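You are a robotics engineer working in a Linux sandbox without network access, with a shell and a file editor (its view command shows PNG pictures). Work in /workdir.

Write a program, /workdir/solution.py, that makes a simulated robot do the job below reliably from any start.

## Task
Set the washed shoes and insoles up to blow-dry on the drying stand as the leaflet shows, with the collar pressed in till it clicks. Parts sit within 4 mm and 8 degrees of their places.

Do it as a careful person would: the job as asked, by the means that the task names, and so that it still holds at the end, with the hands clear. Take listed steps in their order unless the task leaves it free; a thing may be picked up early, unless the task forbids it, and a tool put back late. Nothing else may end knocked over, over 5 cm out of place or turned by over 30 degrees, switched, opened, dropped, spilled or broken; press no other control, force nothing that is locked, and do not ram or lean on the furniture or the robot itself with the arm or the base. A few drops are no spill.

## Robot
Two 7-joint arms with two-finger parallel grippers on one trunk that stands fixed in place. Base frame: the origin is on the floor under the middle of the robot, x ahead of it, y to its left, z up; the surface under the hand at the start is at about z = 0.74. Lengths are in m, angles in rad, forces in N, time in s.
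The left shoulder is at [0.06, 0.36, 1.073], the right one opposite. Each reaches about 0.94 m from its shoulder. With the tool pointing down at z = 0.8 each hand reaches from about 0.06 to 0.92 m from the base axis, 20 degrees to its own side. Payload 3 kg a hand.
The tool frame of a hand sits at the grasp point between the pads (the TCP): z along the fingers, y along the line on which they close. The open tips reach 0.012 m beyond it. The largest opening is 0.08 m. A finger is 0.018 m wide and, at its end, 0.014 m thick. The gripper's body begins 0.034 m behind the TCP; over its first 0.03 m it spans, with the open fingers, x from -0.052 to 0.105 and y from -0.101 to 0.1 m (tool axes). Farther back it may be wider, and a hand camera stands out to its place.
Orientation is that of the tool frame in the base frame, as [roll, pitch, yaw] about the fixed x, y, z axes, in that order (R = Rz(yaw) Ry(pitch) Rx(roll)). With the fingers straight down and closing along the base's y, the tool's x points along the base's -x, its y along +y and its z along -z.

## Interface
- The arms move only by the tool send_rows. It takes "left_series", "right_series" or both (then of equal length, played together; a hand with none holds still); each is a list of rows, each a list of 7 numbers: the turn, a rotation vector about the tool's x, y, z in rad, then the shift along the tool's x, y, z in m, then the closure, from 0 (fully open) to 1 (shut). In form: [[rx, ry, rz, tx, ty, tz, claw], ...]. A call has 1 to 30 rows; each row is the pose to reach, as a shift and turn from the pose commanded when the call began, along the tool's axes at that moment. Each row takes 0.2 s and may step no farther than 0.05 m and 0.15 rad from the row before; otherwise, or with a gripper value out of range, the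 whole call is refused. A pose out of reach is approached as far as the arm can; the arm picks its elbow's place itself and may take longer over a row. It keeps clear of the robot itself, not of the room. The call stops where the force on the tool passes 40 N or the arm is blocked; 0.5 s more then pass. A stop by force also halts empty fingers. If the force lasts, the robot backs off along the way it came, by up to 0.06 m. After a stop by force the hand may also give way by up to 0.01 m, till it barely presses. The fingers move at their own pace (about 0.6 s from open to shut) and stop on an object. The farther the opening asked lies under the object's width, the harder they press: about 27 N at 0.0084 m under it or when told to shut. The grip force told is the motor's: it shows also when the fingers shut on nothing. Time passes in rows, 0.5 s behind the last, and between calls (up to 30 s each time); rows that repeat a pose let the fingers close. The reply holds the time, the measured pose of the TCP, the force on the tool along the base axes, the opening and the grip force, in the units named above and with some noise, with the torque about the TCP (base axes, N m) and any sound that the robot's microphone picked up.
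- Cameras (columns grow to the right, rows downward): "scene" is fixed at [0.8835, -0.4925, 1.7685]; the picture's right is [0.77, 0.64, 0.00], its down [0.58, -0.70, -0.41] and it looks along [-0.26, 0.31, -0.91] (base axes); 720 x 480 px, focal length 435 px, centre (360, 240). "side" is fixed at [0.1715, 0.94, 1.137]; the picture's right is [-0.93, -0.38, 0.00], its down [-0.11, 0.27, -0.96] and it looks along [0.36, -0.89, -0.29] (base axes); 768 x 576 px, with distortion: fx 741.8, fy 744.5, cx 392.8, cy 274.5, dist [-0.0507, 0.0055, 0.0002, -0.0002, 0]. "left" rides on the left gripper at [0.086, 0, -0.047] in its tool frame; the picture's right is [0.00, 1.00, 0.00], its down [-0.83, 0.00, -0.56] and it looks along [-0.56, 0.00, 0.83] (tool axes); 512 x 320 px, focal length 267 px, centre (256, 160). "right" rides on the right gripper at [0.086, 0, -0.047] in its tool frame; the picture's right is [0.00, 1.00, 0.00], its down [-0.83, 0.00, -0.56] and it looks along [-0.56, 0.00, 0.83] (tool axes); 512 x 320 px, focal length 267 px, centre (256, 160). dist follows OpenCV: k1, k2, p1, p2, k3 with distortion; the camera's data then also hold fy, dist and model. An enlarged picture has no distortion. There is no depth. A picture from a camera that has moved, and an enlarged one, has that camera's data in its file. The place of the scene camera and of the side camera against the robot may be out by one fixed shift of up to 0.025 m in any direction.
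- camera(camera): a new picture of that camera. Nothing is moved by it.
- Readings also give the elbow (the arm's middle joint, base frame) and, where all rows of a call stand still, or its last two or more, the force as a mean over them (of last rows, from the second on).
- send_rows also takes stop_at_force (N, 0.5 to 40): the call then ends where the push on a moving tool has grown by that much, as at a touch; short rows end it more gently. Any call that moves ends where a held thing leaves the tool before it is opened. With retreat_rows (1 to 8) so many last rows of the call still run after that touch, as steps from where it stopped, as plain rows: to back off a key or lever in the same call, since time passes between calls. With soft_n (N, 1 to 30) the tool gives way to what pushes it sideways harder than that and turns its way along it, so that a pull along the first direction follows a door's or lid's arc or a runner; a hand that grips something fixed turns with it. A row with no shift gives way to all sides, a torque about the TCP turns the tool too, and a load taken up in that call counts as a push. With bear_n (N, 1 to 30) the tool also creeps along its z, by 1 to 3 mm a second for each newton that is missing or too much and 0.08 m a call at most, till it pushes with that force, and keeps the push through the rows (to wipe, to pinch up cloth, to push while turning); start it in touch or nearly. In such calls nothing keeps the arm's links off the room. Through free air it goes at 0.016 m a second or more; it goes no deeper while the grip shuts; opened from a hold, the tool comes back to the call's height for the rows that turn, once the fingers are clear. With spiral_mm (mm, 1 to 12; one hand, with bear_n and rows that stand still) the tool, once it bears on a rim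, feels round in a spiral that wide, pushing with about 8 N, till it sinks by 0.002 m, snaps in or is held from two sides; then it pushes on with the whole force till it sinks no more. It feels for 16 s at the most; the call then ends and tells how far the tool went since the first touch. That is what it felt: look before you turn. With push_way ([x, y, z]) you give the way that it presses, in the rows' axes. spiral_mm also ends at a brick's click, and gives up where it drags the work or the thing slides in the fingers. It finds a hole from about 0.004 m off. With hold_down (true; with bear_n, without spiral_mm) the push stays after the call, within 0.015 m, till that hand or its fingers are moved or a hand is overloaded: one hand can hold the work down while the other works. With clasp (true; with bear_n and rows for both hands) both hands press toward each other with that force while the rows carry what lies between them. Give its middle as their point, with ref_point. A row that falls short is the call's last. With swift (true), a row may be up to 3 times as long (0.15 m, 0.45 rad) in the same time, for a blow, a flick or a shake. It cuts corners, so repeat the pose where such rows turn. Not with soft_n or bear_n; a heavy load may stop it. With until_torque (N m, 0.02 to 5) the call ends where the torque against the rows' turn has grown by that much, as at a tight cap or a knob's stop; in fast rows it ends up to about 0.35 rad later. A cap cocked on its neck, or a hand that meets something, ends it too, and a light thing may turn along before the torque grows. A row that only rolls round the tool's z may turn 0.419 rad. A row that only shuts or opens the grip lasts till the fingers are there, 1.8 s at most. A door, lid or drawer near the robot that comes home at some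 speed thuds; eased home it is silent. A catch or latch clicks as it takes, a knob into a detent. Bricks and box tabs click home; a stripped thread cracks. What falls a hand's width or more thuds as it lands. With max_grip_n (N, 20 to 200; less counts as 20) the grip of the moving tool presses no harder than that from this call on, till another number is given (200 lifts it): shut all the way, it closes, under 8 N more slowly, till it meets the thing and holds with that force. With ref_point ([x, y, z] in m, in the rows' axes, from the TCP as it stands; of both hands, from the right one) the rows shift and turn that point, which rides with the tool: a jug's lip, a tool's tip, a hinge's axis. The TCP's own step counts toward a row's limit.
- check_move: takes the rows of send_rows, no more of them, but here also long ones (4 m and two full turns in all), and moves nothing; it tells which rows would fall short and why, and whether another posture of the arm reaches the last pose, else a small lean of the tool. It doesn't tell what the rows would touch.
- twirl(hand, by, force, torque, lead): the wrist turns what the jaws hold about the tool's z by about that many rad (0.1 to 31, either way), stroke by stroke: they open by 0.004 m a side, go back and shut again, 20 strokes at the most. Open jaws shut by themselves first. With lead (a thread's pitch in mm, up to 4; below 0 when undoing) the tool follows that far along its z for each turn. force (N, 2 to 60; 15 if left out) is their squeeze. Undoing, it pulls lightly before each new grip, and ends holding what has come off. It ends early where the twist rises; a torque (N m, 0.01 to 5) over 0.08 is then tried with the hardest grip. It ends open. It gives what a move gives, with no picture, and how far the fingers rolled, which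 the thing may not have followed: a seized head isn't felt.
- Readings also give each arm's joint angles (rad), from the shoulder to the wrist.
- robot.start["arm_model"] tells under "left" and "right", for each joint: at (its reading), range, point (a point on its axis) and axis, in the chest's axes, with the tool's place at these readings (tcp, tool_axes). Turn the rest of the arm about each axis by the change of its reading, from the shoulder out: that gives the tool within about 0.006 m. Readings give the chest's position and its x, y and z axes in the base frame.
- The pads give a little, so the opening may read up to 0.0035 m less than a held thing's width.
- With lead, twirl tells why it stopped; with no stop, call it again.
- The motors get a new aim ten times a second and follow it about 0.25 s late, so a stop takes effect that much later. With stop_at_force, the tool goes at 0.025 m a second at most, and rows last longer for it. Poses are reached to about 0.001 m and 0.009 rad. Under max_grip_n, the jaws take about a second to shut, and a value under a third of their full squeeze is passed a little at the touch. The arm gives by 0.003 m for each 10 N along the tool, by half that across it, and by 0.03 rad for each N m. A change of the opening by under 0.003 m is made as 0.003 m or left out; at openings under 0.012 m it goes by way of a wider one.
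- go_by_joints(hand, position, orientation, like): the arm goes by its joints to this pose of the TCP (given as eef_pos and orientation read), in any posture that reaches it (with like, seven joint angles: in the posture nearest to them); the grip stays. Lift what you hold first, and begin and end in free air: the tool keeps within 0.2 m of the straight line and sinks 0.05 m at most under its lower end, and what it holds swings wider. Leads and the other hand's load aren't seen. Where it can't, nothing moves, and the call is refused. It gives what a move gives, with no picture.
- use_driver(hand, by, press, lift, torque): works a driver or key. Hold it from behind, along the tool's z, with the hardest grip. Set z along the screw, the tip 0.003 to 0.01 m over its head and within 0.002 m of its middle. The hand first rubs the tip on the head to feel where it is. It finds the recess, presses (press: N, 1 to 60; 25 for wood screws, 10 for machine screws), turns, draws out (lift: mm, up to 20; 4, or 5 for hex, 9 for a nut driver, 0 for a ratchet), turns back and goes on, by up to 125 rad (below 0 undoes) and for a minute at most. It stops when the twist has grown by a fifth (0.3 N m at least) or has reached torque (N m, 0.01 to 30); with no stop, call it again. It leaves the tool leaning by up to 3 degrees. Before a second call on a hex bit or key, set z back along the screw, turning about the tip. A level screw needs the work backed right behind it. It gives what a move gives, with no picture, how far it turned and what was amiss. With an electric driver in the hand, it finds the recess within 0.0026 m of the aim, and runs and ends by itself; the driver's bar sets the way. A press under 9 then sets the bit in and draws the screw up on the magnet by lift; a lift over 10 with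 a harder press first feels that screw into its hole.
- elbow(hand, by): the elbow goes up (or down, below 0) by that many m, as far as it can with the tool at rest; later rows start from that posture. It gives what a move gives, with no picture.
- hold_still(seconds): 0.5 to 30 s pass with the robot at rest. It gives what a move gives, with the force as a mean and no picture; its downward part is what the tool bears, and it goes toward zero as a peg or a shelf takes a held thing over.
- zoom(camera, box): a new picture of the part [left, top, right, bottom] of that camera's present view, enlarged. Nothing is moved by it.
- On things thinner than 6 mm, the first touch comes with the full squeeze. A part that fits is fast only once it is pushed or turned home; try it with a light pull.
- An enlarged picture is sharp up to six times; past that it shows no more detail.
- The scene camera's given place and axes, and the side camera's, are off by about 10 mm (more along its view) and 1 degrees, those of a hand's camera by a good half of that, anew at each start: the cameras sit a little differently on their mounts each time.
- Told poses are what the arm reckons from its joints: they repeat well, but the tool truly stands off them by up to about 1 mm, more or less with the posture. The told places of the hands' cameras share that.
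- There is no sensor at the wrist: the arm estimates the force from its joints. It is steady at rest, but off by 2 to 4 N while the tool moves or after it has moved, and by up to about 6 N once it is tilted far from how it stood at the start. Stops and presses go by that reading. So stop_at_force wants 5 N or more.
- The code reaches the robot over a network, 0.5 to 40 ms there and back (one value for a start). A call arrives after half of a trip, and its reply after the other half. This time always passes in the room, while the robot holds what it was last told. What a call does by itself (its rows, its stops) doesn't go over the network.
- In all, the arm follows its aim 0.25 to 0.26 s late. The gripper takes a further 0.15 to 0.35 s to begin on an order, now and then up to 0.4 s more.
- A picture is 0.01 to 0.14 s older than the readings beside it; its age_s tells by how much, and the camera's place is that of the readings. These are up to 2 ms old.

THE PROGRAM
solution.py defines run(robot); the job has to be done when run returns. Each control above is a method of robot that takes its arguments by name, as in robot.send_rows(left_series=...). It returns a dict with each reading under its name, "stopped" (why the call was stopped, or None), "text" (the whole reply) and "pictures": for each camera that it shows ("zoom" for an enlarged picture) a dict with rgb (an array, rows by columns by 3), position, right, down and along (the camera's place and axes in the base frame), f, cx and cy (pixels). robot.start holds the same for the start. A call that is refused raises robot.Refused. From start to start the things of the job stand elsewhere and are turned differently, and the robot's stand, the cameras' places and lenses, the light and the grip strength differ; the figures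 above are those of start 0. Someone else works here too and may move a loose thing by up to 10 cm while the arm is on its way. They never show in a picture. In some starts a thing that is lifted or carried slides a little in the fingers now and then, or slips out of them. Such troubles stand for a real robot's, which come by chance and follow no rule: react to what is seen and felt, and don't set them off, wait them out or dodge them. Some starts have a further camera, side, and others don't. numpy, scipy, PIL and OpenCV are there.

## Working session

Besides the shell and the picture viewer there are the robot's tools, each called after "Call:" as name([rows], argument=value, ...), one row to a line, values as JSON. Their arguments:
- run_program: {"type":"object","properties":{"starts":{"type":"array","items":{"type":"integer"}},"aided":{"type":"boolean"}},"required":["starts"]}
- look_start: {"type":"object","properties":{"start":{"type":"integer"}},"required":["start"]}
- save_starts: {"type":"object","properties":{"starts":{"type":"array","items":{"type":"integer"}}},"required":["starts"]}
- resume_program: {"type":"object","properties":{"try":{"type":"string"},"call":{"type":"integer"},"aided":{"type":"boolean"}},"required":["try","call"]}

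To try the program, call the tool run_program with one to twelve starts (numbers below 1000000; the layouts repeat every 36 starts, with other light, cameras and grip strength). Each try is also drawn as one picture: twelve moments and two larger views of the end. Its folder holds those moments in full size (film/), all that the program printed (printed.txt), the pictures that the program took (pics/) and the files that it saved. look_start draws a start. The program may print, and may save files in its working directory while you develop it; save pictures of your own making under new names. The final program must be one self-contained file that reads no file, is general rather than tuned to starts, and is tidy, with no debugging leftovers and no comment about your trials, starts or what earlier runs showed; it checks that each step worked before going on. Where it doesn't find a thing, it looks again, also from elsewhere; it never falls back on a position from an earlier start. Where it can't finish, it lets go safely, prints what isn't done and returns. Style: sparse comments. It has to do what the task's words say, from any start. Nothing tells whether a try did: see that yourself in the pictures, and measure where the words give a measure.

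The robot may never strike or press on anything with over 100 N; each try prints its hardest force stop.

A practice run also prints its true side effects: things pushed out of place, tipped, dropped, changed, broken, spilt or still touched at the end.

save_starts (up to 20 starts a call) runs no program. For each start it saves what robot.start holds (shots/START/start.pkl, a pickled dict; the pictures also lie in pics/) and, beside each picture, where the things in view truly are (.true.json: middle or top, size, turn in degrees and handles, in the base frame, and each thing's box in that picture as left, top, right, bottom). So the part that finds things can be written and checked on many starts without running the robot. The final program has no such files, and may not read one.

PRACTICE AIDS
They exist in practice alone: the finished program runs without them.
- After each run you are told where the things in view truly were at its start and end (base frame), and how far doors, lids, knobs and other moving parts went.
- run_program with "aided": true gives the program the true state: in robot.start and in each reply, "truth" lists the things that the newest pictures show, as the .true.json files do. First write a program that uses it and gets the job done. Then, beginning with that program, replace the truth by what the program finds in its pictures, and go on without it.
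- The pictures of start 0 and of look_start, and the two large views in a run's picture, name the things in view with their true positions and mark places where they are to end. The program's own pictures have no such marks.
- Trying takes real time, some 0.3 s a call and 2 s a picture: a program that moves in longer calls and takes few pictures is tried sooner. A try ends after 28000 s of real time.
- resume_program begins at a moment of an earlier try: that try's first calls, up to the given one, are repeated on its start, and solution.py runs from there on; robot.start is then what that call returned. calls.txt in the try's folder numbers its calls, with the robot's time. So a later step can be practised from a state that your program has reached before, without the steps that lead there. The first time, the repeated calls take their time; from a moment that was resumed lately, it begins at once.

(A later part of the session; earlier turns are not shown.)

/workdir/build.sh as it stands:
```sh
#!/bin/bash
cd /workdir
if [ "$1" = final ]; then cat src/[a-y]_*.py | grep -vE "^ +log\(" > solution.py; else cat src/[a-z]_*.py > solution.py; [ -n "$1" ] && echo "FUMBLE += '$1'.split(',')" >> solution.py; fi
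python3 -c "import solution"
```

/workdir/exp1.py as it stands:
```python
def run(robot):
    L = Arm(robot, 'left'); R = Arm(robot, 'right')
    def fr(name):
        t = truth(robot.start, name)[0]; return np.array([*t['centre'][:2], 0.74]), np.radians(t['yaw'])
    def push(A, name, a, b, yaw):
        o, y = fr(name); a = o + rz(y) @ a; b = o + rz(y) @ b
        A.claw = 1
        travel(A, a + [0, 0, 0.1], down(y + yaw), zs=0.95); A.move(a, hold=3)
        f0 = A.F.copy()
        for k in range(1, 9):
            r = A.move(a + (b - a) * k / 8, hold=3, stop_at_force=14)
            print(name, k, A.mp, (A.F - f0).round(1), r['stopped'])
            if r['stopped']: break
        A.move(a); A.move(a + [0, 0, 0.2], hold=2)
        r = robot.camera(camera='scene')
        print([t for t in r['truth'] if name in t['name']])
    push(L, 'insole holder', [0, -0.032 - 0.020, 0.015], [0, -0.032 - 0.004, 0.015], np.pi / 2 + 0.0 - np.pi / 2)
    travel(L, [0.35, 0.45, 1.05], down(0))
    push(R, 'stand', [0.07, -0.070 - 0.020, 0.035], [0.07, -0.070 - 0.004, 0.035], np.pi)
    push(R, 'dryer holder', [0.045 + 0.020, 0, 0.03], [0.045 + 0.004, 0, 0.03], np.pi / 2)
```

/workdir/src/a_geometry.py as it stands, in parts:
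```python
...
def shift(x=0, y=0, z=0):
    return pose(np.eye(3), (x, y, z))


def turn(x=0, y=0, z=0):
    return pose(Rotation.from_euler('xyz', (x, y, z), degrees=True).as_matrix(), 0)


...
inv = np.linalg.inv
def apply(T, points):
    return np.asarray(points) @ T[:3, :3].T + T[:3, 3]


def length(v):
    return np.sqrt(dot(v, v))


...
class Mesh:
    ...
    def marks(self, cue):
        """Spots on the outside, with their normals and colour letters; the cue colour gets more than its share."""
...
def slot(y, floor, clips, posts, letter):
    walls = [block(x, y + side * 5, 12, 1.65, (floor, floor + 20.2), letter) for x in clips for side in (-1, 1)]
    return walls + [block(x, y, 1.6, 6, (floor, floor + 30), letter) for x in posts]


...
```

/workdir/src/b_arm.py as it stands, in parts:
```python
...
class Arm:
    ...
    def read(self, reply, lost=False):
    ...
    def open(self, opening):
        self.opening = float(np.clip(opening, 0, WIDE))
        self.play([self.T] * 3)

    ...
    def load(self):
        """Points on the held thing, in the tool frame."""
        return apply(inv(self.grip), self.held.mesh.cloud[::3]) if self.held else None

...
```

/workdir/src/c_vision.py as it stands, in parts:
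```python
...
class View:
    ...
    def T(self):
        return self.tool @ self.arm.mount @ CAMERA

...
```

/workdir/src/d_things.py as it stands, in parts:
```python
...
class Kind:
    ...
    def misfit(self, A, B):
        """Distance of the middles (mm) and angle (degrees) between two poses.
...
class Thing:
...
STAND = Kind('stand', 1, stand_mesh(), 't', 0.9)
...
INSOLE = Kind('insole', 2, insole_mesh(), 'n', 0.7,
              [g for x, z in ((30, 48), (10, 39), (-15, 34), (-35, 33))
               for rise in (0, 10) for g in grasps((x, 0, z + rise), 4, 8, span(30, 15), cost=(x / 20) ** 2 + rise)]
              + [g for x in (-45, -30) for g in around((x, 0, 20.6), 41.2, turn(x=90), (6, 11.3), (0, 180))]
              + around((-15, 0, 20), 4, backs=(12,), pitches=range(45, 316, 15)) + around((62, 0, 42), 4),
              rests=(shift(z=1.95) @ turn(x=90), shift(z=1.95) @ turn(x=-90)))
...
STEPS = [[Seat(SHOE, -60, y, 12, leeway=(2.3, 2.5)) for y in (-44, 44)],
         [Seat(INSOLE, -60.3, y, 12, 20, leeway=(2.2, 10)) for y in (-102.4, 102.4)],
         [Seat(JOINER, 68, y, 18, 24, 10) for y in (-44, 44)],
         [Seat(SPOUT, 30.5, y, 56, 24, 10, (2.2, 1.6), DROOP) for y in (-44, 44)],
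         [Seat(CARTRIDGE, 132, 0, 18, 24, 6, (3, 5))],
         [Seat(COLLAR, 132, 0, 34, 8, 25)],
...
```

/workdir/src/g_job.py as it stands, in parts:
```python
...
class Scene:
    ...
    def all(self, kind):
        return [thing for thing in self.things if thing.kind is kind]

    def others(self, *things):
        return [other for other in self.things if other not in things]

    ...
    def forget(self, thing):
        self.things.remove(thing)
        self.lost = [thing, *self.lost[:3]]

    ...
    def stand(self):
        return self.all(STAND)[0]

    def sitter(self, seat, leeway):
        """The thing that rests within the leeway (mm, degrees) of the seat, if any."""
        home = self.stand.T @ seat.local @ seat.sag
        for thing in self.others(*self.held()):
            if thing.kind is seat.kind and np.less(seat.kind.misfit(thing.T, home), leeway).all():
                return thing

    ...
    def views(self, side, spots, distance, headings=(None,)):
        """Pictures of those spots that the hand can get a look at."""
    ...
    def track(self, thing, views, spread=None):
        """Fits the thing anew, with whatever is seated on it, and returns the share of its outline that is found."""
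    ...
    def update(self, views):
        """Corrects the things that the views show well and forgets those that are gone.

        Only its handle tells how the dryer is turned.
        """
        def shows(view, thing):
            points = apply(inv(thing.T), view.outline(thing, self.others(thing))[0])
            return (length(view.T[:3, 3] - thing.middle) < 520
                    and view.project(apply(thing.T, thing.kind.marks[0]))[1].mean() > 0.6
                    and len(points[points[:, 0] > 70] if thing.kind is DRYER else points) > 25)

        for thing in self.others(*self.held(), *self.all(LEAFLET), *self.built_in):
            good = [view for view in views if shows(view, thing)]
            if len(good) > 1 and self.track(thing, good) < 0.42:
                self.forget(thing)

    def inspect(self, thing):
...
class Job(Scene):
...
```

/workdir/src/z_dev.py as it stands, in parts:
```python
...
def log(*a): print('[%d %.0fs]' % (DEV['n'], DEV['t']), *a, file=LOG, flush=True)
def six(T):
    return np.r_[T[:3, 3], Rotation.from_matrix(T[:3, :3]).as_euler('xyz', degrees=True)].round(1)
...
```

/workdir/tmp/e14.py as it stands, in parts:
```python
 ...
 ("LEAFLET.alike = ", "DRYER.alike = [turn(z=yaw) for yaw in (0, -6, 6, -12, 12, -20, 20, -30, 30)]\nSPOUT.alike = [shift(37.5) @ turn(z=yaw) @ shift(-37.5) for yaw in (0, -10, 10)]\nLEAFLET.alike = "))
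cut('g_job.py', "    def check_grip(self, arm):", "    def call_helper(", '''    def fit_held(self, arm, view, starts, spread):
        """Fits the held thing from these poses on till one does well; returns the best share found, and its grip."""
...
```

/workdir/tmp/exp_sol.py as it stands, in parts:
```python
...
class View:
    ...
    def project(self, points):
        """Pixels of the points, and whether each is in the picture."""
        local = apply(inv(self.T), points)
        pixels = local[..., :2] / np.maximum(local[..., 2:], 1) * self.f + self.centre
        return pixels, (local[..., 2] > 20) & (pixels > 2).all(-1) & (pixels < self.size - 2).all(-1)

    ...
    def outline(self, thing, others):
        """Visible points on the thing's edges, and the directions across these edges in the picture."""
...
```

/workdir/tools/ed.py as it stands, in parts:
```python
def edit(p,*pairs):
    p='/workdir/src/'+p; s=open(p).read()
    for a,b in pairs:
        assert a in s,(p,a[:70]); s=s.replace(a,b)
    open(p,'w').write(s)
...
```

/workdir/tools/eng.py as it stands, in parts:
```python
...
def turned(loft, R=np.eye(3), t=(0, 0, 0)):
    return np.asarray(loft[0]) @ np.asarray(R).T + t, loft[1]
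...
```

View /workdir/start0/pics/000_scene.png

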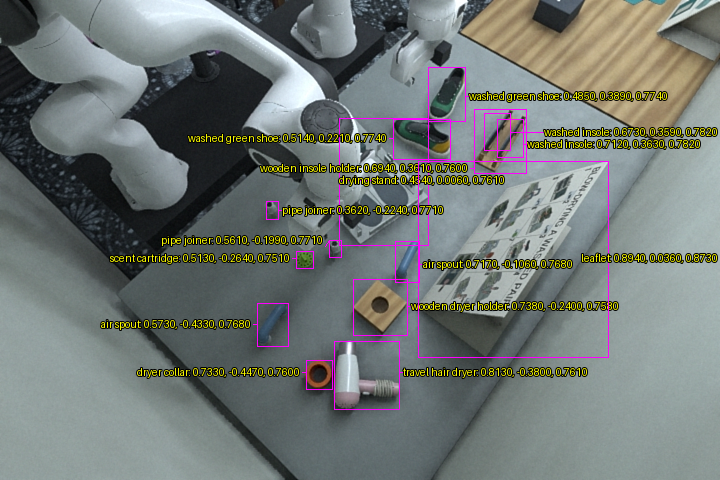

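```bash
cd /workdir && for f in runs/*/log.txt; do awk -v f=$f '/TAKE/{k=$5} /bear_n/{ if ((k=="joiner"||k=="spout") && match($0,/bear_n.: [0-9]+/)) { n=substr($0,RSTART+9,RLENGTH-9); print k, n } }' $f; done | sort | uniq -c; grep -l "snap\|click" runs/*/printed.txt | head; grep -h "heard" runs/*/log.txt | sed 's/.*heard: //' | sort | uniq -c | sort -nr | head; grep -n "bear" exp1.py base.py | head
```

```text
    462 joiner 10
      4 joiner 30
     11 joiner 6
    108 joiner 9
    626 spout 10
      5 spout 30
      1 spout 6
    134 spout 9
runs/033_start12/printed.txt
runs/034_start12/printed.txt
    212 snap']
     23 thud']
      7 pop']
      3 thud, thud']
      1 thud, thud, thud']
```

```bash
cd /workdir && sed -n '/^def fit/,/^def calibrate/p' src/c_vision.py; grep -n "SLIDING =\|LOOSE =\|NARROWING =" src/*.py; grep -E "insole" runs/086_start302/log.txt | awk -F'[][ ]' '$2>=200' | grep -v "across\|grip" | cut -c1-140 | tail -32
```

```text
def fit(thing, views, others, reaches, spread, frame=None):
    """Moves the thing's model onto the edges in the views and returns the share of its outline that is found.

    spread tells how far it may shift and turn along the axes of frame; reaches are the search widths in mm.
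    """
    lying = frame is None and thing.mesh.lowest(thing.T) < 3
    frame = thing.level if frame is None else frame
    stiffness, total = (np.array(spread) + 1e-6) ** -2.0, np.zeros(6)
    for reach in reaches:
        terms, (hits, tries) = map(sum, zip(*[view.edge_terms(thing, others, reach, frame) for view in views]))
        if lying:
            foot = min(apply(thing.T, thing.mesh.hull), key=lambda point: point[2])
            row = np.r_[UP, np.cross(foot - frame[:3, 3], UP) @ frame[:3, :3], 0, 0, 0, -foot[2]]
            terms += 25 * np.outer(row[:9], row)
        step = np.linalg.solve(terms[:6, :6] + np.diag(stiffness), terms[:6, 9] - stiffness * total)
        total += step
        thing.T = frame @ twist(step) @ inv(frame) @ thing.T
    return hits / max(tries, 20)


def best_fit(thing, views, others, starts, spread, frame=None, enough=1):
    """Fits from each start in turn till one does well enough, keeps the best pose and returns its share.

    Poses are compared by the length of outline that bears them out, so that none wins by hiding a part.
    """
    fits = []
    for thing.T in starts:
        share = fit(thing, views, others, NARROWING, spread, frame)
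        shown = sum(len(view.outline(thing, others)[0]) for view in views)
        fits.append(((share - 0.45 - 0.025 * bool(fits)) * shown ** 0.7, share, thing.T))
        if share > enough:
            break
    _, share, thing.T = max(fits, key=first)
    return share


def locate_fingers(arm, views):
    """Shifts the camera on its mount until the dark pads of the open hand lie where the views show them."""
    view = next(view for view in views if view.arm is arm)
    light = np.mean([view.smooth.sum(2) for view in views if view.arm is arm], 0)
    rim = np.vstack([np.linspace((9, 49.4, 7.6), (9.1, 49.4, -3.4), 8), np.linspace((9, 43, 9.4), (9, 48, 9.4), 8)])
    outward = np.repeat([(0, 1, 0), (0, 0, 1.4)], 8, 0)
    rim, outward = (np.vstack([half, half * (1, -1, 1)]) for half in (rim, outward))
    for step, count in ((1.4, 15), (0.4, 6), (0.1, 6)):
        shifts = np.array(list(itertools.product(np.arange(-count, count + 1) * step, repeat=3)))
        contrast = 0
        for side in (1, -1):
            points = apply(view.tool, rim + side * max(step, 0.35) * outward - shifts[:, None])
            pixels = view.project(points)[0]
            contrast += side * sample(light, pixels).sum(1)
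        arm.mount = shift(*shifts[contrast.argmax()]) @ arm.mount


def calibrate(arms, things, views, reaches):
src/c_vision.py:8:SLIDING = np.array([30, 30, 0, 0, 0, 0.5])
src/c_vision.py:9:LOOSE = np.array([10, 10, 10, 0.2, 0.2, 0.2])
src/c_vision.py:10:NARROWING = (6, 4, 2.5, 1.5, 1, 1)
[757 1085s] TAKE right insole grasp [10.  0. 39.  0.  0.  0.] opening 11 tool [ 481.8 -165.1   51.6   23.5   -0.1  -18.1]
[760 1091s]  fit insole 1 q 0.73 [ 477.7 -147.    15.8   23.5   -0.1  -19.3] moved 0.6 1.1
[762 1092s]  fit insole 1 q 0.68 [ 475.  -146.2   15.8   23.5   -0.1  -19.2] moved 2.7 0.1
[762 1092s]  fit insole 1 q 0.75 [ 483.  -143.3   15.8   23.5   -0.1  -20.1] moved 6.5 0.9
[762 1092s]  fit insole 1 q 0.87 [ 415.6 -119.    15.8   23.5   -0.1  -18.2] moved 72.1 1.0
[762 1092s] plan insole 24.4 1 Stop
[764 1099s] TAKE left insole grasp [ 30.   0.  48.   0.  15. 180.] opening 20 tool [ 438.1 -146.5   59.9  -24.3   13.8  155.7]
[769 1108s]  fit insole 1 q 0.39 [ 429.6 -124.4   15.8   23.5   -0.1  -15.8] moved 15.0 2.4
[769 1108s]  fit insole 1 q 0.52 [ 473.6 -137.1   15.8   23.5   -0.1  -14.2] moved 45.7 1.6
[769 1108s] MISHAP the insole is not where it was
[779 1122s] find insole 1.39 [ 473.  -161.5   12.     4.4   -0.2  -20.5]
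[788 1141s] find insole 1.43 [ 473.6 -161.1   12.6    4.8   -0.6  -20.3]
[800 1161s]  fit insole 3 q 0.76 [542.6  29.1  12.   -5.3  -0.  -20.7] moved 0.4 0.1
[800 1161s]  fit insole 3 q 0.86 [ 473.1 -160.8   12.5    4.8   -0.6  -20.3] moved 0.4 0.1
[836 1205s]  fit insole 2 q 0.90 [ 477.5 -147.6   14.7   29.5   -1.2  -15.2] moved 14.4 25.2
[836 1205s]  fit insole 2 q 0.98 [ 477.6 -146.2   15.4   29.3   -1.5  -15.4] moved 15.8 29.8
[848 1225s]  fit insole 3 q 0.77 [542.6  29.   12.   -5.3  -0.  -20.6] moved 0.2 0.0
[848 1225s]  fit insole 2 q 0.74 [ 477.4 -148.3   15.1   27.    -0.7  -16.4] moved 2.1 2.7
[848 1225s] plan insole 20.2 1 Stop
[848 1225s] TAKE left insole grasp [-15.   0.  34.   0.   0.   0.] opening 11 tool [ 458.3 -158.8   45.2   27.    -0.6  -16.6]
[850 1235s]  fit insole 1 q 0.24 [ 478.3 -144.9   15.1   27.    -0.6  -15.3] moved 3.6 1.3
[850 1235s]  fit insole 1 q 0.50 [ 478.4 -141.9   15.1   27.    -0.6  -12.8] moved 2.9 2.5
[850 1235s] MISHAP the insole is not where it was
[862 1253s]  fit insole 3 q 0.88 [542.9  30.6  12.   -4.1  -0.  -20.1] moved 2.1 1.4
[862 1253s] find insole 1.41 [ 472.8 -162.1   12.1    3.8    0.   -20.6]
[871 1272s] find insole 1.45 [ 473.5 -161.1   12.8    4.8   -0.3  -20.4]
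[882 1291s]  fit insole 3 q 0.76 [542.5  29.   12.   -5.4  -0.  -20.6] moved 2.1 1.5
[882 1291s]  fit insole 3 q 0.89 [ 473.2 -161.    12.8    4.8   -0.3  -20.3] moved 0.7 0.1
[909 1338s]  fit insole 3 q 0.97 [542.9  30.5  12.   -4.7  -0.  -20. ] moved 1.6 1.0
[909 1338s]  fit insole 3 q 0.95 [ 472.8 -160.8   12.8    4.7   -0.3  -20.5] moved 1.0 0.2
[913 1350s] END insole [1.3 4.7]
[913 1350s] END insole [0.9 4.7]
```

```bash
cd /workdir && cat > tmp/t11.py <<'E'
from tools.off import *
import glob,sys,re
S.log=lambda *a:None
SP={'wide':None,'tight':(4,2,0,0.08,0,0.02),'tighter':(4,0.7,0,0.08,0,0.01)}
def one(run):
    D=pickle.load(open(f'/workdir/runs/{run}/views.pkl','rb'))
    L=open(f'/workdir/runs/{run}/log.txt').read()
    ns=sorted({int(n) for n in re.findall(r'\[(\d+) \d+s\]  fit insole [23] ',L)})
    out=[]
    for n in ns:
        ks=[k for k,d in enumerate(D) if d['n']<=n][-3:]
        if len({D[k]['side'] for k in ks})>1 or any(D[k]['f']>300 for k in ks): continue
        arms,V=load(run,lambda d:d['i'] in ks)
        job=Job.__new__(Job); job.things=[Thing(BYNAME[n_],T.copy()) for n_,T,h in D[ks[-1]]['things'] if not h]; job.arms=arms
        if not job.all(STAND): continue
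        for seat in STEPS[1]:
            t=job.sitter(seat,(20,40))
            if not t: continue
            H=job.stand.T@seat.local; lean=np.clip(six(inv(H)@t.T)[3],-5,5)
            T0=H@shift(z=10)@turn(x=lean)@shift(z=-10); t.T=T0
            good=[v for v in V if length(v.T[:3,3]-t.middle)<520 and v.project(apply(t.T,t.kind.marks[0]))[1].mean()>0.6 and len(v.outline(t,job.others(t))[0])>25]
            if len(good)<2: continue
            row=[]
            for name,sp in SP.items():
                t.T=T0; q=job.track(t,good,sp); row.append((q,*INSOLE.misfit(t.T,H)))
            t.T=T0
            out.append((run,n,np.array(row)))
    return out
from multiprocessing import Pool
runs=[r.split('/')[-1] for r in sorted(glob.glob('/workdir/runs/08[56]*'))]+['084_start276']
R=[x for o in Pool(2).map(one,runs) for x in o]
A=np.array([r[2] for r in R]); print(len(A))
for k,name in enumerate(SP): print(name,'q min/5%%/med',np.percentile(A[:,k,0],(0,5,50)),'dist 50/90/99/max',np.percentile(A[:,k,1],(50,90,99,100)),'ang',np.percentile(A[:,k,2],(50,90,99,100)), 'n>2.86',(A[:,k,1]>2.86).sum(),'n>8deg',(A[:,k,2]>8).sum())
for r in R:
    if (r[2][:,1]>2.8).any() or (r[2][:,2]>8).any(): print(r[0],r[1],r[2].round(2).tolist())
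E
time ./py tmp/t11.py
```

```text
170
wide q min/5%%/med [0.64 0.76 0.89] dist 50/90/99/max [1.24 2.52 3.27 4.6 ] ang [ 4.9   5.67 22.19 29.46] n>2.86 6 n>8deg 3
tight q min/5%%/med [0.65 0.76 0.89] dist 50/90/99/max [1.23 2.46 3.17 3.43] ang [4.88 5.61 7.37 9.52] n>2.86 5 n>8deg 2
tighter q min/5%%/med [0.63 0.76 0.89] dist 50/90/99/max [1.22 2.46 3.16 3.44] ang [4.83 5.44 5.95 6.85] n>2.86 7 n>8deg 0
085_start284 251 [[0.8, 3.18, 2.43], [0.79, 3.16, 2.46], [0.78, 3.15, 2.5]]
085_start285 553 [[0.87, 3.43, 5.52], [0.87, 3.43, 5.5], [0.87, 3.44, 5.43]]
085_start289 638 [[0.9, 3.19, 5.4], [0.9, 3.18, 5.4], [0.9, 3.18, 5.37]]
085_start292 647 [[0.71, 2.98, 5.69], [0.71, 2.96, 5.64], [0.71, 2.96, 5.53]]
086_start298 602 [[0.99, 0.76, 19.7], [0.95, 0.59, 6.81], [0.93, 0.54, 2.76]]
086_start302 740 [[0.94, 1.73, 27.72], [0.87, 1.02, 9.52], [0.84, 1.13, 6.85]]
086_start302 836 [[0.99, 1.47, 29.46], [0.81, 1.09, 8.63], [0.79, 1.03, 6.12]]
084_start276 636 [[0.72, 4.6, 7.65], [0.73, 2.85, 5.13], [0.76, 2.74, 5.88]]
084_start276 655 [[0.65, 2.79, 6.22], [0.65, 2.75, 5.9], [0.63, 2.92, 4.67]]
084_start276 671 [[0.64, 2.68, 7.02], [0.68, 2.82, 5.84], [0.64, 3.08, 2.53]]
084_start276 687 [[0.65, 2.95, 5.68], [0.66, 2.9, 5.32], [0.64, 3.08, 4.24]]
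real	0m57.843s
user	1m32.198s
sys	0m0.963s
```

```bash
cd /workdir && cat > tmp/e1.py <<'E'
from tools.ed import *
edit('g_job.py',
("""        Only its handle tells how the dryer is turned.
""","""        Only its handle tells how the dryer is turned. An insole's top edge alone would let it lean out of its slot.
"""),
("""            if len(good) > 1 and self.track(thing, good) < 0.42:
                self.forget(thing)
""","""            if len(good) < 2 or thing.on_edge and self.track(thing, good, SLOTTED) > 0.6:
                continue
            if self.track(thing, good) < 0.42:
                self.forget(thing)
"""))
edit('c_vision.py',("LOOSE = np.array([10, 10, 10, 0.2, 0.2, 0.2])\n","LOOSE = np.array([10, 10, 10, 0.2, 0.2, 0.2])\nSLOTTED = np.array([4, 0.7, 0, 0.08, 0, 0.01])\n"))
E
./py tmp/e1.py && ./build.sh && cp -r src bak/src20; awk 'length>120' src/[a-y]*.py; grep -E "fit shoe|placed|MISHAP|plan |TAKE|put: left|PUT" runs/085_start282/log.txt | cut -c1-140 | awk -F'[][ ]' '$2>=700' | head -30; grep -hE "plan (shoe|insole)" runs/08[2356]*/log.txt | awk -F'[][ ]' '$2>450' 
```

```text
[703 1060s] TAKE left spout grasp [17.  0. 47.  0.  0.  0.] opening 40 tool [ 617.9 -132.   101.7   -1.1   -4.6  -95.6]
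[717 1077s] PUT [ 615.7 -119.5   56.     0.     0.   -92.5] tool [ 615.  -136.6  102.1   -0.3    1.   -92.3] F [-0.1  0.8  1.6]
[723 1082s] put: left 0.7
[727 1086s] placed [ 0.   0.5 -0.  -0.1 -0.  -0.8] [0.6 0.8] 
[747 1114s]  fit shoe 3 q 0.82 [622.2 -27.8  12.    0.    0.  -92.1] moved 1.3 0.8
[747 1114s]  fit shoe 3 q 0.83 [708.6 -34.8  12.    0.    0.  -93. ] moved 1.8 0.4
[747 1114s] plan shoe 32.4 1 Stop
[747 1114s] TAKE left shoe grasp [ 14.   0.  40.   0.  30. 180.] opening 58.5 tool [707.8 -48.8  52.   -0.   30.   87. ]
[750 1123s]  fit shoe 1 q 0.88 [709.  -32.8  12.    0.    0.  -92.8] moved 2.1 0.2
[752 1124s]  fit shoe 1 q 0.95 [708.3 -33.8  12.    0.    0.  -92.8] moved 1.2 0.0
[759 1132s] PUT [708.4 -31.6  12.    0.    0.  -92.5] tool [707.8 -45.3  52.5  -0.   30.   87.5] F [0.7 0.9 0.5]
[769 1140s] put: left -0.2
[773 1143s]  fit shoe 1 q 0.89 [708.7 -31.1  12.    0.    0.  -92.5] moved 1.6 0.1
[773 1143s] placed [-1.5  0.2 -0.  -0.   0.   0.1] [1.6 0.1] 
[798 1184s]  fit shoe 3 q 0.79 [621.7 -28.   12.    0.    0.  -93. ] moved 1.4 1.0
[798 1184s]  fit shoe 3 q 0.80 [708.1 -32.7  12.    0.    0.  -92.4] moved 1.1 0.0
[581 834s] plan insole 20.5 1 Stop
[652 940s] plan insole 21.7 1 Stop
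[560 754s] plan insole 19.7 1 Stop
[653 804s] plan insole 51.6 1 Stop
[666 852s] plan insole 19.2 1 Stop
[707 892s] plan insole 16.5 1 Stop
[622 777s] plan insole 20.6 1 Stop
[747 1114s] plan shoe 32.4 1 Stop
[598 821s] plan insole 20.0 1 Stop
[752 1068s] plan insole 19.7 1 Stop
[762 1092s] plan insole 24.4 1 Stop
[848 1225s] plan insole 20.2 1 Stop
[625 861s] plan shoe 27.8 1 Stop
```

Call:
run_program(starts=[306,307,308,309,310,311,312,313,314,315,316,317])

```text
start 306: the program ran to its end; ended at 931 s after 689 calls; force stops 0; side effects: none; picture: runs/087_start306/film.png
truly, at the start (base frame, m): drying stand middle [0.596, -0.043, 0.761], turned -91.0 degrees; washed green shoe middle [0.461, 0.257, 0.774], turned -72.0 degrees; washed insole middle [0.716, 0.265, 0.782], turned -90.0 degrees; pipe joiner middle [0.73, -0.448, 0.771], turned 3.0 degrees; air spout middle [0.543, -0.396, 0.768], turned 174.0 degrees; washed green shoe middle [0.604, 0.24, 0.774], turned -85.0 degrees; washed insole middle [0.756, 0.265, 0.782], turned -90.0 degrees; pipe joiner middle [0.42, 0.036, 0.771], turned -117.0 degrees; air spout middle [0.681, -0.535, 0.768], turned 155.0 degrees; scent cartridge middle [0.342, -0.159, 0.751], turned 88.0 degrees; travel hair dryer middle [0.907, -0.337, 0.761], turned 47.0 degrees; dryer collar middle [0.416, -0.42, 0.76], turned 88.0 degrees; wooden insole holder middle [0.738, 0.265, 0.76], turned -90.0 degrees; wooden dryer holder middle [0.755, -0.342, 0.758], turned -71.0 degrees
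truly, at the end (base frame, m): drying stand middle [0.596, -0.043, 0.761], turned -91.0 degrees; washed green shoe middle [0.641, 0.016, 0.786], turned -91.0 degrees; washed insole middle [0.493, 0.019, 0.784], turned -91.0 degrees; pipe joiner middle [0.638, -0.111, 0.789], turned 33.0 degrees; air spout middle [0.64, -0.072, 0.822], turned -93.0 degrees; washed green shoe middle [0.555, 0.019, 0.786], turned -90.0 degrees; washed insole middle [0.701, 0.015, 0.784], turned -91.0 degrees; pipe joiner middle [0.55, -0.109, 0.789], turned -147.0 degrees; air spout middle [0.552, -0.07, 0.822], turned -92.0 degrees; scent cartridge middle [0.593, -0.175, 0.769], turned 89.0 degrees; travel hair dryer middle [0.593, -0.22, 0.855], turned -90.0 degrees; dryer collar middle [0.592, -0.175, 0.794], turned 122.0 degrees
All parts are in place.
real 816 robot 931 calls 689 q3 0.83

start 307: the program ran to its end; ended at 844 s after 631 calls; force stops 0; side effects: none; picture: runs/087_start307/film.png
truly, at the start (base frame, m): drying stand middle [0.647, -0.052, 0.761], turned -17.0 degrees; washed green shoe middle [0.517, 0.231, 0.774], turned 86.0 degrees; washed insole middle [0.898, 0.276, 0.782], turned -104.0 degrees; pipe joiner middle [0.836, -0.41, 0.771], turned -75.0 degrees; air spout middle [0.485, -0.288, 0.768], turned 146.0 degrees; washed green shoe middle [0.667, 0.304, 0.774], turned -51.0 degrees; washed insole middle [0.937, 0.266, 0.782], turned -104.0 degrees; pipe joiner middle [0.641, -0.545, 0.771], turned 81.0 degrees; air spout middle [0.529, -0.422, 0.768], turned 40.0 degrees; scent cartridge middle [0.621, -0.434, 0.751], turned -83.0 degrees; travel hair dryer middle [0.685, -0.313, 0.762], turned 122.0 degrees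; dryer collar middle [0.703, -0.445, 0.76], turned -104.0 degrees
truly, at the end (base frame, m): drying stand middle [0.647, -0.053, 0.761], turned -17.0 degrees; washed green shoe middle [0.576, -0.076, 0.786], turned -17.0 degrees; washed insole middle [0.621, 0.065, 0.784], turned -17.0 degrees; pipe joiner middle [0.698, -0.115, 0.789], turned -74.0 degrees; air spout middle [0.66, -0.103, 0.822], turned -17.0 degrees; washed green shoe middle [0.603, 0.007, 0.786], turned -17.0 degrees; washed insole middle [0.559, -0.134, 0.784], turned -17.0 degrees; pipe joiner middle [0.725, -0.031, 0.789], turned 106.0 degrees; air spout middle [0.687, -0.02, 0.822], turned -17.0 degrees; scent cartridge middle [0.774, -0.092, 0.769], turned 162.0 degrees; travel hair dryer middle [0.816, -0.105, 0.855], turned -16.0 degrees; dryer collar middle [0.773, -0.092, 0.794], turned -93.0 degrees
All parts are in place.
real 663 robot 844 calls 631 q3 0.73

start 308: the program ran to its end; ended at 907 s after 675 calls; force stops 0; side effects: none; picture: runs/087_start308/film.png
truly, at the start (base frame, m): drying stand middle [0.66, 0.073, 0.761], turned -87.0 degrees; washed green shoe middle [0.426, 0.48, 0.774], turned 4.0 degrees; washed insole middle [0.786, 0.38, 0.782], turned -100.0 degrees; pipe joiner middle [0.447, 0.014, 0.771], turned -19.0 degrees; air spout middle [0.531, -0.283, 0.768], turned -101.0 degrees; washed green shoe middle [0.612, 0.411, 0.774], turned -85.0 degrees; washed insole middle [0.825, 0.374, 0.782], turned -100.0 degrees; pipe joiner middle [0.413, -0.102, 0.771], turned -149.0 degrees; air spout middle [0.593, -0.184, 0.768], turned -100.0 degrees; scent cartridge middle [0.481, -0.108, 0.751], turned -2.0 degrees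; travel hair dryer middle [0.722, -0.22, 0.817], turned -91.0 degrees; dryer collar middle [0.637, -0.435, 0.76], turned -70.0 degrees; wooden dryer holder middle [0.723, -0.175, 0.758], turned -91.0 degrees; leaflet middle [0.91, -0.036, 0.873], turned -89.0 degrees; wooden insole holder middle [0.807, 0.377, 0.76], turned -100.0 degrees
truly, at the end (base frame, m): drying stand middle [0.66, 0.073, 0.761], turned -87.0 degrees; washed green shoe middle [0.613, 0.13, 0.786], turned -87.0 degrees; washed insole middle [0.553, 0.126, 0.784], turned -87.0 degrees; pipe joiner middle [0.708, 0.008, 0.789], turned -6.0 degrees; air spout middle [0.706, 0.047, 0.822], turned -88.0 degrees; washed green shoe middle [0.701, 0.135, 0.786], turned -87.0 degrees; washed insole middle [0.758, 0.138, 0.784], turned -87.0 degrees; pipe joiner middle [0.62, 0.003, 0.789], turned -154.0 degrees; air spout middle [0.618, 0.042, 0.822], turned -87.0 degrees; scent cartridge middle [0.667, -0.06, 0.769], turned 93.0 degrees; travel hair dryer middle [0.669, -0.103, 0.855], turned -87.0 degrees; dryer collar middle [0.667, -0.059, 0.794], turned -33.0 degrees
All parts are in place.
real 748 robot 907 calls 675 q3 0.81

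start 309: the program ran to its end; ended at 1035 s after 787 calls; force stops 0; side effects: none; picture: runs/087_start309/film.png
truly, at the start (base frame, m): drying stand middle [0.618, 0.058, 0.761], turned -93.0 degrees; washed green shoe middle [0.371, 0.267, 0.774], turned -152.0 degrees; washed insole middle [0.724, 0.357, 0.782], turned -87.0 degrees; pipe joiner middle [0.413, -0.21, 0.771], turned 35.0 degrees; air spout middle [0.556, -0.29, 0.768], turned 4.0 degrees; washed green shoe middle [0.601, 0.368, 0.774], turned -58.0 degrees; washed insole middle [0.764, 0.359, 0.782], turned -87.0 degrees; pipe joiner middle [0.313, -0.193, 0.771], turned 46.0 degrees; air spout middle [0.517, -0.199, 0.768], turned -98.0 degrees; scent cartridge middle [0.39, 0.025, 0.751], turned 5.0 degrees; travel hair dryer middle [0.719, -0.39, 0.761], turned -67.0 degrees; dryer collar middle [0.48, -0.414, 0.76], turned -128.0 degrees; wooden dryer holder middle [0.738, -0.19, 0.758], turned -90.0 degrees; wooden insole holder middle [0.745, 0.358, 0.76], turned -87.0 degrees
truly, at the end (base frame, m): drying stand middle [0.618, 0.059, 0.761], turned -93.0 degrees; washed green shoe middle [0.576, 0.119, 0.786], turned -92.0 degrees; washed insole middle [0.517, 0.124, 0.784], turned -93.0 degrees; pipe joiner middle [0.659, -0.011, 0.789], turned 41.0 degrees; air spout middle [0.573, 0.033, 0.822], turned -93.0 degrees; washed green shoe middle [0.665, 0.115, 0.786], turned -92.0 degrees; washed insole middle [0.724, 0.113, 0.784], turned -93.0 degrees; pipe joiner middle [0.571, -0.006, 0.789], turned 99.0 degrees; air spout middle [0.661, 0.028, 0.822], turned -94.0 degrees; scent cartridge middle [0.61, -0.073, 0.769], turned -92.0 degrees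; travel hair dryer middle [0.61, -0.118, 0.855], turned -92.0 degrees; dryer collar middle [0.611, -0.073, 0.794], turned -96.0 degrees
All parts are in place.
real 835 robot 1035 calls 787 q3 0.73

start 310: the program ran to its end; ended at 933 s after 695 calls; force stops 0; side effects: none; picture: runs/087_start310/film.png
truly, at the start (base frame, m): drying stand middle [0.627, 0.02, 0.761], turned -90.0 degrees; washed green shoe middle [0.417, 0.279, 0.774], turned -109.0 degrees; washed insole middle [0.739, 0.335, 0.782], turned -95.0 degrees; pipe joiner middle [0.477, -0.269, 0.772], turned -118.0 degrees; air spout middle [0.779, -0.092, 0.768], turned -82.0 degrees; washed green shoe middle [0.639, 0.34, 0.774], turned -105.0 degrees; washed insole middle [0.779, 0.332, 0.782], turned -95.0 degrees; pipe joiner middle [0.582, -0.386, 0.771], turned 61.0 degrees; air spout middle [0.411, -0.096, 0.768], turned -78.0 degrees; scent cartridge middle [0.428, -0.193, 0.751], turned 80.0 degrees; travel hair dryer middle [0.462, -0.33, 0.761], turned -23.0 degrees; dryer collar middle [0.835, -0.272, 0.76], turned 100.0 degrees; wooden insole holder middle [0.761, 0.334, 0.76], turned -95.0 degrees; wooden dryer holder middle [0.738, -0.24, 0.758], turned -90.0 degrees
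truly, at the end (base frame, m): drying stand middle [0.627, 0.02, 0.761], turned -90.0 degrees; washed green shoe middle [0.672, 0.08, 0.786], turned -90.0 degrees; washed insole middle [0.524, 0.08, 0.784], turned -90.0 degrees; pipe joiner middle [0.583, -0.047, 0.789], turned -43.0 degrees; air spout middle [0.584, -0.008, 0.823], turned -90.0 degrees; washed green shoe middle [0.585, 0.08, 0.786], turned -90.0 degrees; washed insole middle [0.731, 0.081, 0.784], turned -90.0 degrees; pipe joiner middle [0.672, -0.047, 0.789], turned 101.0 degrees; air spout middle [0.672, -0.008, 0.822], turned -91.0 degrees; scent cartridge middle [0.626, -0.111, 0.769], turned 90.0 degrees; travel hair dryer middle [0.627, -0.157, 0.855], turned -91.0 degrees; dryer collar middle [0.627, -0.112, 0.794], turned 149.0 degrees
All parts are in place.
real 790 robot 933 calls 695 q3 1.04

start 311: the program ran to its end; ended at 1083 s after 822 calls; force stops 0; side effects: none; picture: runs/087_start311/film.png
truly, at the start (base frame, m): drying stand middle [0.62, 0.124, 0.761], turned -89.0 degrees; washed green shoe middle [0.326, 0.188, 0.774], turned -111.0 degrees; washed insole middle [0.708, 0.431, 0.782], turned -100.0 degrees; pipe joiner middle [0.787, 0.072, 0.771], turned 145.0 degrees; air spout middle [0.539, -0.355, 0.768], turned 179.0 degrees; washed green shoe middle [0.552, 0.443, 0.774], turned -77.0 degrees; washed insole middle [0.748, 0.424, 0.782], turned -100.0 degrees; pipe joiner middle [0.437, 0.106, 0.771], turned -168.0 degrees; air spout middle [0.485, -0.262, 0.768], turned -128.0 degrees; scent cartridge middle [0.523, -0.124, 0.751], turned -5.0 degrees; travel hair dryer middle [0.803, -0.261, 0.761], turned -100.0 degrees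; dryer collar middle [0.652, -0.271, 0.76], turned -70.0 degrees; wooden dryer holder middle [0.734, -0.13, 0.758], turned -85.0 degrees; wooden insole holder middle [0.73, 0.428, 0.76], turned -100.0 degrees
truly, at the end (base frame, m): drying stand middle [0.62, 0.124, 0.761], turned -89.0 degrees; washed green shoe middle [0.576, 0.182, 0.786], turned -89.0 degrees; washed insole middle [0.516, 0.183, 0.784], turned -89.0 degrees; pipe joiner middle [0.578, 0.056, 0.789], turned 102.0 degrees; air spout middle [0.577, 0.096, 0.822], turned -90.0 degrees; washed green shoe middle [0.663, 0.185, 0.786], turned -88.0 degrees; washed insole middle [0.72, 0.187, 0.784], turned -89.0 degrees; pipe joiner middle [0.666, 0.058, 0.789], turned 170.0 degrees; air spout middle [0.665, 0.097, 0.822], turned -89.0 degrees; scent cartridge middle [0.622, -0.007, 0.769], turned 91.0 degrees; travel hair dryer middle [0.623, -0.052, 0.855], turned -89.0 degrees; dryer collar middle [0.623, -0.008, 0.794], turned -54.0 degrees
All parts are in place.
real 850 robot 1083 calls 822 q3 0.93

start 312: the program ran to its end; ended at 894 s after 644 calls; force stops 0; side effects: none; picture: runs/087_start312/film.png
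truly, at the start (base frame, m): drying stand middle [0.756, -0.04, 0.761], turned -85.0 degrees; washed green shoe middle [0.463, 0.337, 0.774], turned 47.0 degrees; washed insole middle [0.819, 0.299, 0.782], turned -94.0 degrees; pipe joiner middle [0.548, 0.062, 0.771], turned 63.0 degrees; air spout middle [0.502, -0.177, 0.768], turned 155.0 degrees; washed green shoe middle [0.654, 0.267, 0.774], turned -103.0 degrees; washed insole middle [0.859, 0.296, 0.782], turned -94.0 degrees; pipe joiner middle [0.846, -0.474, 0.771], turned -97.0 degrees; air spout middle [0.85, -0.394, 0.768], turned -165.0 degrees; scent cartridge middle [0.709, -0.332, 0.751], turned -50.0 degrees; travel hair dryer middle [0.668, -0.527, 0.761], turned -30.0 degrees; dryer collar middle [0.587, -0.348, 0.76], turned -135.0 degrees; wooden insole holder middle [0.84, 0.297, 0.76], turned -94.0 degrees; wooden dryer holder middle [0.838, -0.29, 0.758], turned -90.0 degrees
truly, at the end (base frame, m): drying stand middle [0.756, -0.04, 0.761], turned -85.0 degrees; washed green shoe middle [0.707, 0.016, 0.786], turned -86.0 degrees; washed insole middle [0.851, 0.029, 0.784], turned -85.0 degrees; pipe joiner middle [0.806, -0.103, 0.789], turned 54.0 degrees; air spout middle [0.714, -0.072, 0.822], turned -84.0 degrees; washed green shoe middle [0.796, 0.023, 0.786], turned -85.0 degrees; washed insole middle [0.647, 0.01, 0.784], turned -85.0 degrees; pipe joiner middle [0.718, -0.111, 0.789], turned -37.0 degrees; air spout middle [0.801, -0.064, 0.822], turned -84.0 degrees; scent cartridge middle [0.768, -0.171, 0.769], turned -85.0 degrees; travel hair dryer middle [0.772, -0.215, 0.855], turned -84.0 degrees; dryer collar middle [0.767, -0.171, 0.794], turned -102.0 degrees
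All parts are in place.
real 728 robot 894 calls 644 q3 1.44

start 313: the program ran to its end; ended at 863 s after 634 calls; force stops 0; side effects: none; picture: runs/087_start313/film.png
truly, at the start (base frame, m): drying stand middle [0.73, -0.003, 0.761], turned -90.0 degrees; washed green shoe middle [0.476, 0.282, 0.774], turned 80.0 degrees; washed insole middle [0.825, 0.291, 0.782], turned -94.0 degrees; pipe joiner middle [0.672, -0.276, 0.771], turned -68.0 degrees; air spout middle [0.515, 0.014, 0.768], turned -72.0 degrees; washed green shoe middle [0.693, 0.325, 0.774], turned 87.0 degrees; washed insole middle [0.865, 0.288, 0.782], turned -94.0 degrees; pipe joiner middle [0.574, -0.102, 0.771], turned 74.0 degrees; air spout middle [0.58, -0.217, 0.768], turned 177.0 degrees; scent cartridge middle [0.557, -0.437, 0.751], turned -175.0 degrees; travel hair dryer middle [0.887, -0.355, 0.761], turned 57.0 degrees; dryer collar middle [0.733, -0.404, 0.76], turned -15.0 degrees; wooden insole holder middle [0.847, 0.289, 0.76], turned -94.0 degrees; leaflet middle [1.021, 0.038, 0.873], turned -90.0 degrees
truly, at the end (base frame, m): drying stand middle [0.73, -0.003, 0.761], turned -90.0 degrees; washed green shoe middle [0.686, 0.057, 0.786], turned -90.0 degrees; washed insole middle [0.83, 0.058, 0.784], turned -90.0 degrees; pipe joiner middle [0.687, -0.07, 0.789], turned -33.0 degrees; air spout middle [0.687, -0.031, 0.822], turned -90.0 degrees; washed green shoe middle [0.774, 0.057, 0.786], turned -89.0 degrees; washed insole middle [0.626, 0.057, 0.784], turned -90.0 degrees; pipe joiner middle [0.775, -0.07, 0.789], turned 56.0 degrees; air spout middle [0.776, -0.03, 0.822], turned -91.0 degrees; scent cartridge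 middle [0.731, -0.135, 0.769], turned -89.0 degrees; travel hair dryer middle [0.731, -0.179, 0.855], turned -90.0 degrees; dryer collar middle [0.731, -0.135, 0.794], turned 25.0 degrees
All parts are in place.
real 710 robot 863 calls 634 q3 0.85

start 314: the program ran to its end; ended at 950 s after 719 calls; force stops 0; side effects: none; picture: runs/087_start314/film.png
truly, at the start (base frame, m): drying stand middle [0.521, 0.123, 0.761], turned 168.0 degrees; washed green shoe middle [0.461, 0.416, 0.774], turned 171.0 degrees; washed insole middle [0.732, 0.39, 0.782], turned -88.0 degrees; pipe joiner middle [0.506, -0.175, 0.771], turned -105.0 degrees; air spout middle [0.634, -0.112, 0.768], turned -90.0 degrees; washed green shoe middle [0.632, 0.452, 0.774], turned -96.0 degrees; washed insole middle [0.772, 0.391, 0.782], turned -88.0 degrees; pipe joiner middle [0.574, -0.206, 0.771], turned 71.0 degrees; air spout middle [0.744, 0.007, 0.768], turned 87.0 degrees; scent cartridge middle [0.556, -0.094, 0.751], turned -178.0 degrees; travel hair dryer middle [0.898, -0.141, 0.761], turned 47.0 degrees; dryer collar middle [0.704, -0.293, 0.76], turned 29.0 degrees; wooden dryer holder middle [0.723, -0.13, 0.758], turned -90.0 degrees
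truly, at the end (base frame, m): drying stand middle [0.521, 0.123, 0.761], turned 168.0 degrees; washed green shoe middle [0.589, 0.153, 0.786], turned 168.0 degrees; washed insole middle [0.56, 0.009, 0.784], turned 168.0 degrees; pipe joiner middle [0.465, 0.181, 0.789], turned -87.0 degrees; air spout middle [0.485, 0.085, 0.822], turned 167.0 degrees; washed green shoe middle [0.57, 0.068, 0.786], turned 168.0 degrees; washed insole middle [0.603, 0.212, 0.784], turned 168.0 degrees; pipe joiner middle [0.447, 0.094, 0.789], turned 112.0 degrees; air spout middle [0.503, 0.171, 0.822], turned 166.0 degrees; scent cartridge middle [0.392, 0.15, 0.769], turned 168.0 degrees; travel hair dryer middle [0.349, 0.16, 0.855], turned 168.0 degrees; dryer collar middle [0.392, 0.151, 0.794], turned 64.0 degrees
All parts are in place.
real 803 robot 950 calls 719 q3 0.56

start 315: the program ran to its end; ended at 844 s after 685 calls; force stops 0; side effects: none; picture: runs/087_start315/film.png
truly, at the start (base frame, m): drying stand middle [0.673, 0.11, 0.761], turned -90.0 degrees; washed green shoe middle [0.407, 0.336, 0.774], turned 41.0 degrees; washed insole middle [0.766, 0.415, 0.782], turned -90.0 degrees; pipe joiner middle [0.889, -0.098, 0.771], turned 47.0 degrees; air spout middle [0.451, 0.029, 0.768], turned 29.0 degrees; washed green shoe middle [0.616, 0.426, 0.774], turned -99.0 degrees; washed insole middle [0.806, 0.415, 0.782], turned -90.0 degrees; pipe joiner middle [0.459, 0.125, 0.771], turned 4.0 degrees; air spout middle [0.644, -0.138, 0.768], turned 74.0 degrees; scent cartridge middle [0.627, -0.361, 0.751], turned -120.0 degrees; travel hair dryer middle [0.796, -0.366, 0.762], turned -58.0 degrees; dryer collar middle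 [0.489, -0.227, 0.76], turned -31.0 degrees; wooden dryer holder middle [0.788, -0.14, 0.758], turned -90.0 degrees; wooden insole holder middle [0.788, 0.415, 0.76], turned -90.0 degrees
truly, at the end (base frame, m): drying stand middle [0.673, 0.11, 0.761], turned -90.0 degrees; washed green shoe middle [0.629, 0.17, 0.786], turned -90.0 degrees; washed insole middle [0.569, 0.169, 0.784], turned -90.0 degrees; pipe joiner middle [0.629, 0.043, 0.789], turned -62.0 degrees; air spout middle [0.717, 0.083, 0.822], turned -90.0 degrees; washed green shoe middle [0.717, 0.17, 0.786], turned -89.0 degrees; washed insole middle [0.777, 0.172, 0.784], turned -90.0 degrees; pipe joiner middle [0.717, 0.043, 0.789], turned -11.0 degrees; air spout middle [0.629, 0.082, 0.822], turned -89.0 degrees; scent cartridge middle [0.673, -0.021, 0.769], turned -90.0 degrees; travel hair dryer middle [0.673, -0.066, 0.855], turned -91.0 degrees; dryer collar middle [0.673, -0.022, 0.794], turned -10.0 degrees
All parts are in place.
real 669 robot 844 calls 685 q3 0.71

start 316: the program ran to its end; ended at 1281 s after 977 calls; force stops 0; side effects: none; picture: runs/087_start316/film.png
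truly, at the start (base frame, m): drying stand middle [0.701, 0.172, 0.761], turned 179.0 degrees; washed green shoe middle [0.548, 0.407, 0.774], turned 6.0 degrees; washed insole middle [0.822, 0.413, 0.782], turned -92.0 degrees; pipe joiner middle [0.549, -0.154, 0.771], turned -29.0 degrees; air spout middle [0.702, -0.045, 0.768], turned -112.0 degrees; washed green shoe middle [0.74, 0.451, 0.774], turned -92.0 degrees; washed insole middle [0.862, 0.412, 0.782], turned -92.0 degrees; pipe joiner middle [0.798, -0.038, 0.771], turned 132.0 degrees; air spout middle [0.458, -0.027, 0.768], turned -88.0 degrees; scent cartridge middle [0.629, -0.195, 0.751], turned -48.0 degrees; travel hair dryer middle [0.848, -0.181, 0.817], turned -78.0 degrees; dryer collar middle [0.678, -0.319, 0.76], turned -166.0 degrees; wooden dryer holder middle [0.839, -0.137, 0.758], turned -78.0 degrees; wooden insole holder middle [0.844, 0.412, 0.76], turned -92.0 degrees
truly, at the end (base frame, m): drying stand middle [0.701, 0.172, 0.761], turned 179.0 degrees; washed green shoe middle [0.762, 0.215, 0.786], turned 179.0 degrees; washed insole middle [0.76, 0.071, 0.784], turned 179.0 degrees; pipe joiner middle [0.634, 0.217, 0.789], turned -7.0 degrees; air spout middle [0.673, 0.129, 0.822], turned 179.0 degrees; washed green shoe middle [0.76, 0.127, 0.786], turned 179.0 degrees; washed insole middle [0.763, 0.275, 0.784], turned 179.0 degrees; pipe joiner middle [0.633, 0.13, 0.789], turned -148.0 degrees; air spout middle [0.674, 0.216, 0.822], turned 178.0 degrees; scent cartridge middle [0.57, 0.175, 0.769], turned 0.0 degrees; travel hair dryer middle [0.525, 0.175, 0.855], turned 179.0 degrees; dryer collar middle [0.569, 0.174, 0.794], turned -126.0 degrees
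All parts are in place.
real 990 robot 1281 calls 977 q3 1.23

start 317: the program ran to its end; ended at 758 s after 534 calls; force stops 0; side effects: none; picture: runs/087_start317/film.png
truly, at the start (base frame, m): drying stand middle [0.571, 0.066, 0.761], turned 177.0 degrees; washed green shoe middle [0.505, 0.423, 0.774], turned 141.0 degrees; washed insole middle [0.764, 0.306, 0.782], turned -90.0 degrees; pipe joiner middle [0.539, -0.334, 0.771], turned 58.0 degrees; air spout middle [0.764, -0.152, 0.768], turned -171.0 degrees; washed green shoe middle [0.664, 0.362, 0.774], turned -80.0 degrees; washed insole middle [0.804, 0.306, 0.782], turned -90.0 degrees; pipe joiner middle [0.627, -0.123, 0.771], turned 74.0 degrees; air spout middle [0.454, -0.149, 0.768], turned 8.0 degrees; scent cartridge middle [0.601, -0.189, 0.751], turned 156.0 degrees; travel hair dryer middle [0.823, -0.343, 0.761], turned 57.0 degrees; dryer collar middle [0.667, -0.369, 0.76], turned -106.0 degrees; wooden insole holder middle [0.786, 0.306, 0.76], turned -90.0 degrees; wooden dryer holder middle [0.788, -0.24, 0.758], turned -90.0 degrees
truly, at the end (base frame, m): drying stand middle [0.571, 0.066, 0.761], turned 177.0 degrees; washed green shoe middle [0.628, 0.019, 0.786], turned 177.0 degrees; washed insole middle [0.625, -0.041, 0.784], turned 177.0 degrees; pipe joiner middle [0.501, 0.026, 0.789], turned 131.0 degrees; air spout middle [0.54, 0.024, 0.822], turned 177.0 degrees; washed green shoe middle [0.633, 0.106, 0.786], turned 177.0 degrees; washed insole middle [0.637, 0.166, 0.784], turned 177.0 degrees; pipe joiner middle [0.506, 0.113, 0.789], turned 88.0 degrees; air spout middle [0.545, 0.111, 0.822], turned 177.0 degrees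; scent cartridge middle [0.438, 0.074, 0.769], turned 177.0 degrees; travel hair dryer middle [0.395, 0.076, 0.855], turned 177.0 degrees; dryer collar middle [0.439, 0.073, 0.794], turned -65.0 degrees
All parts are in place.
real 643 robot 758 calls 534 q3 0.58
```

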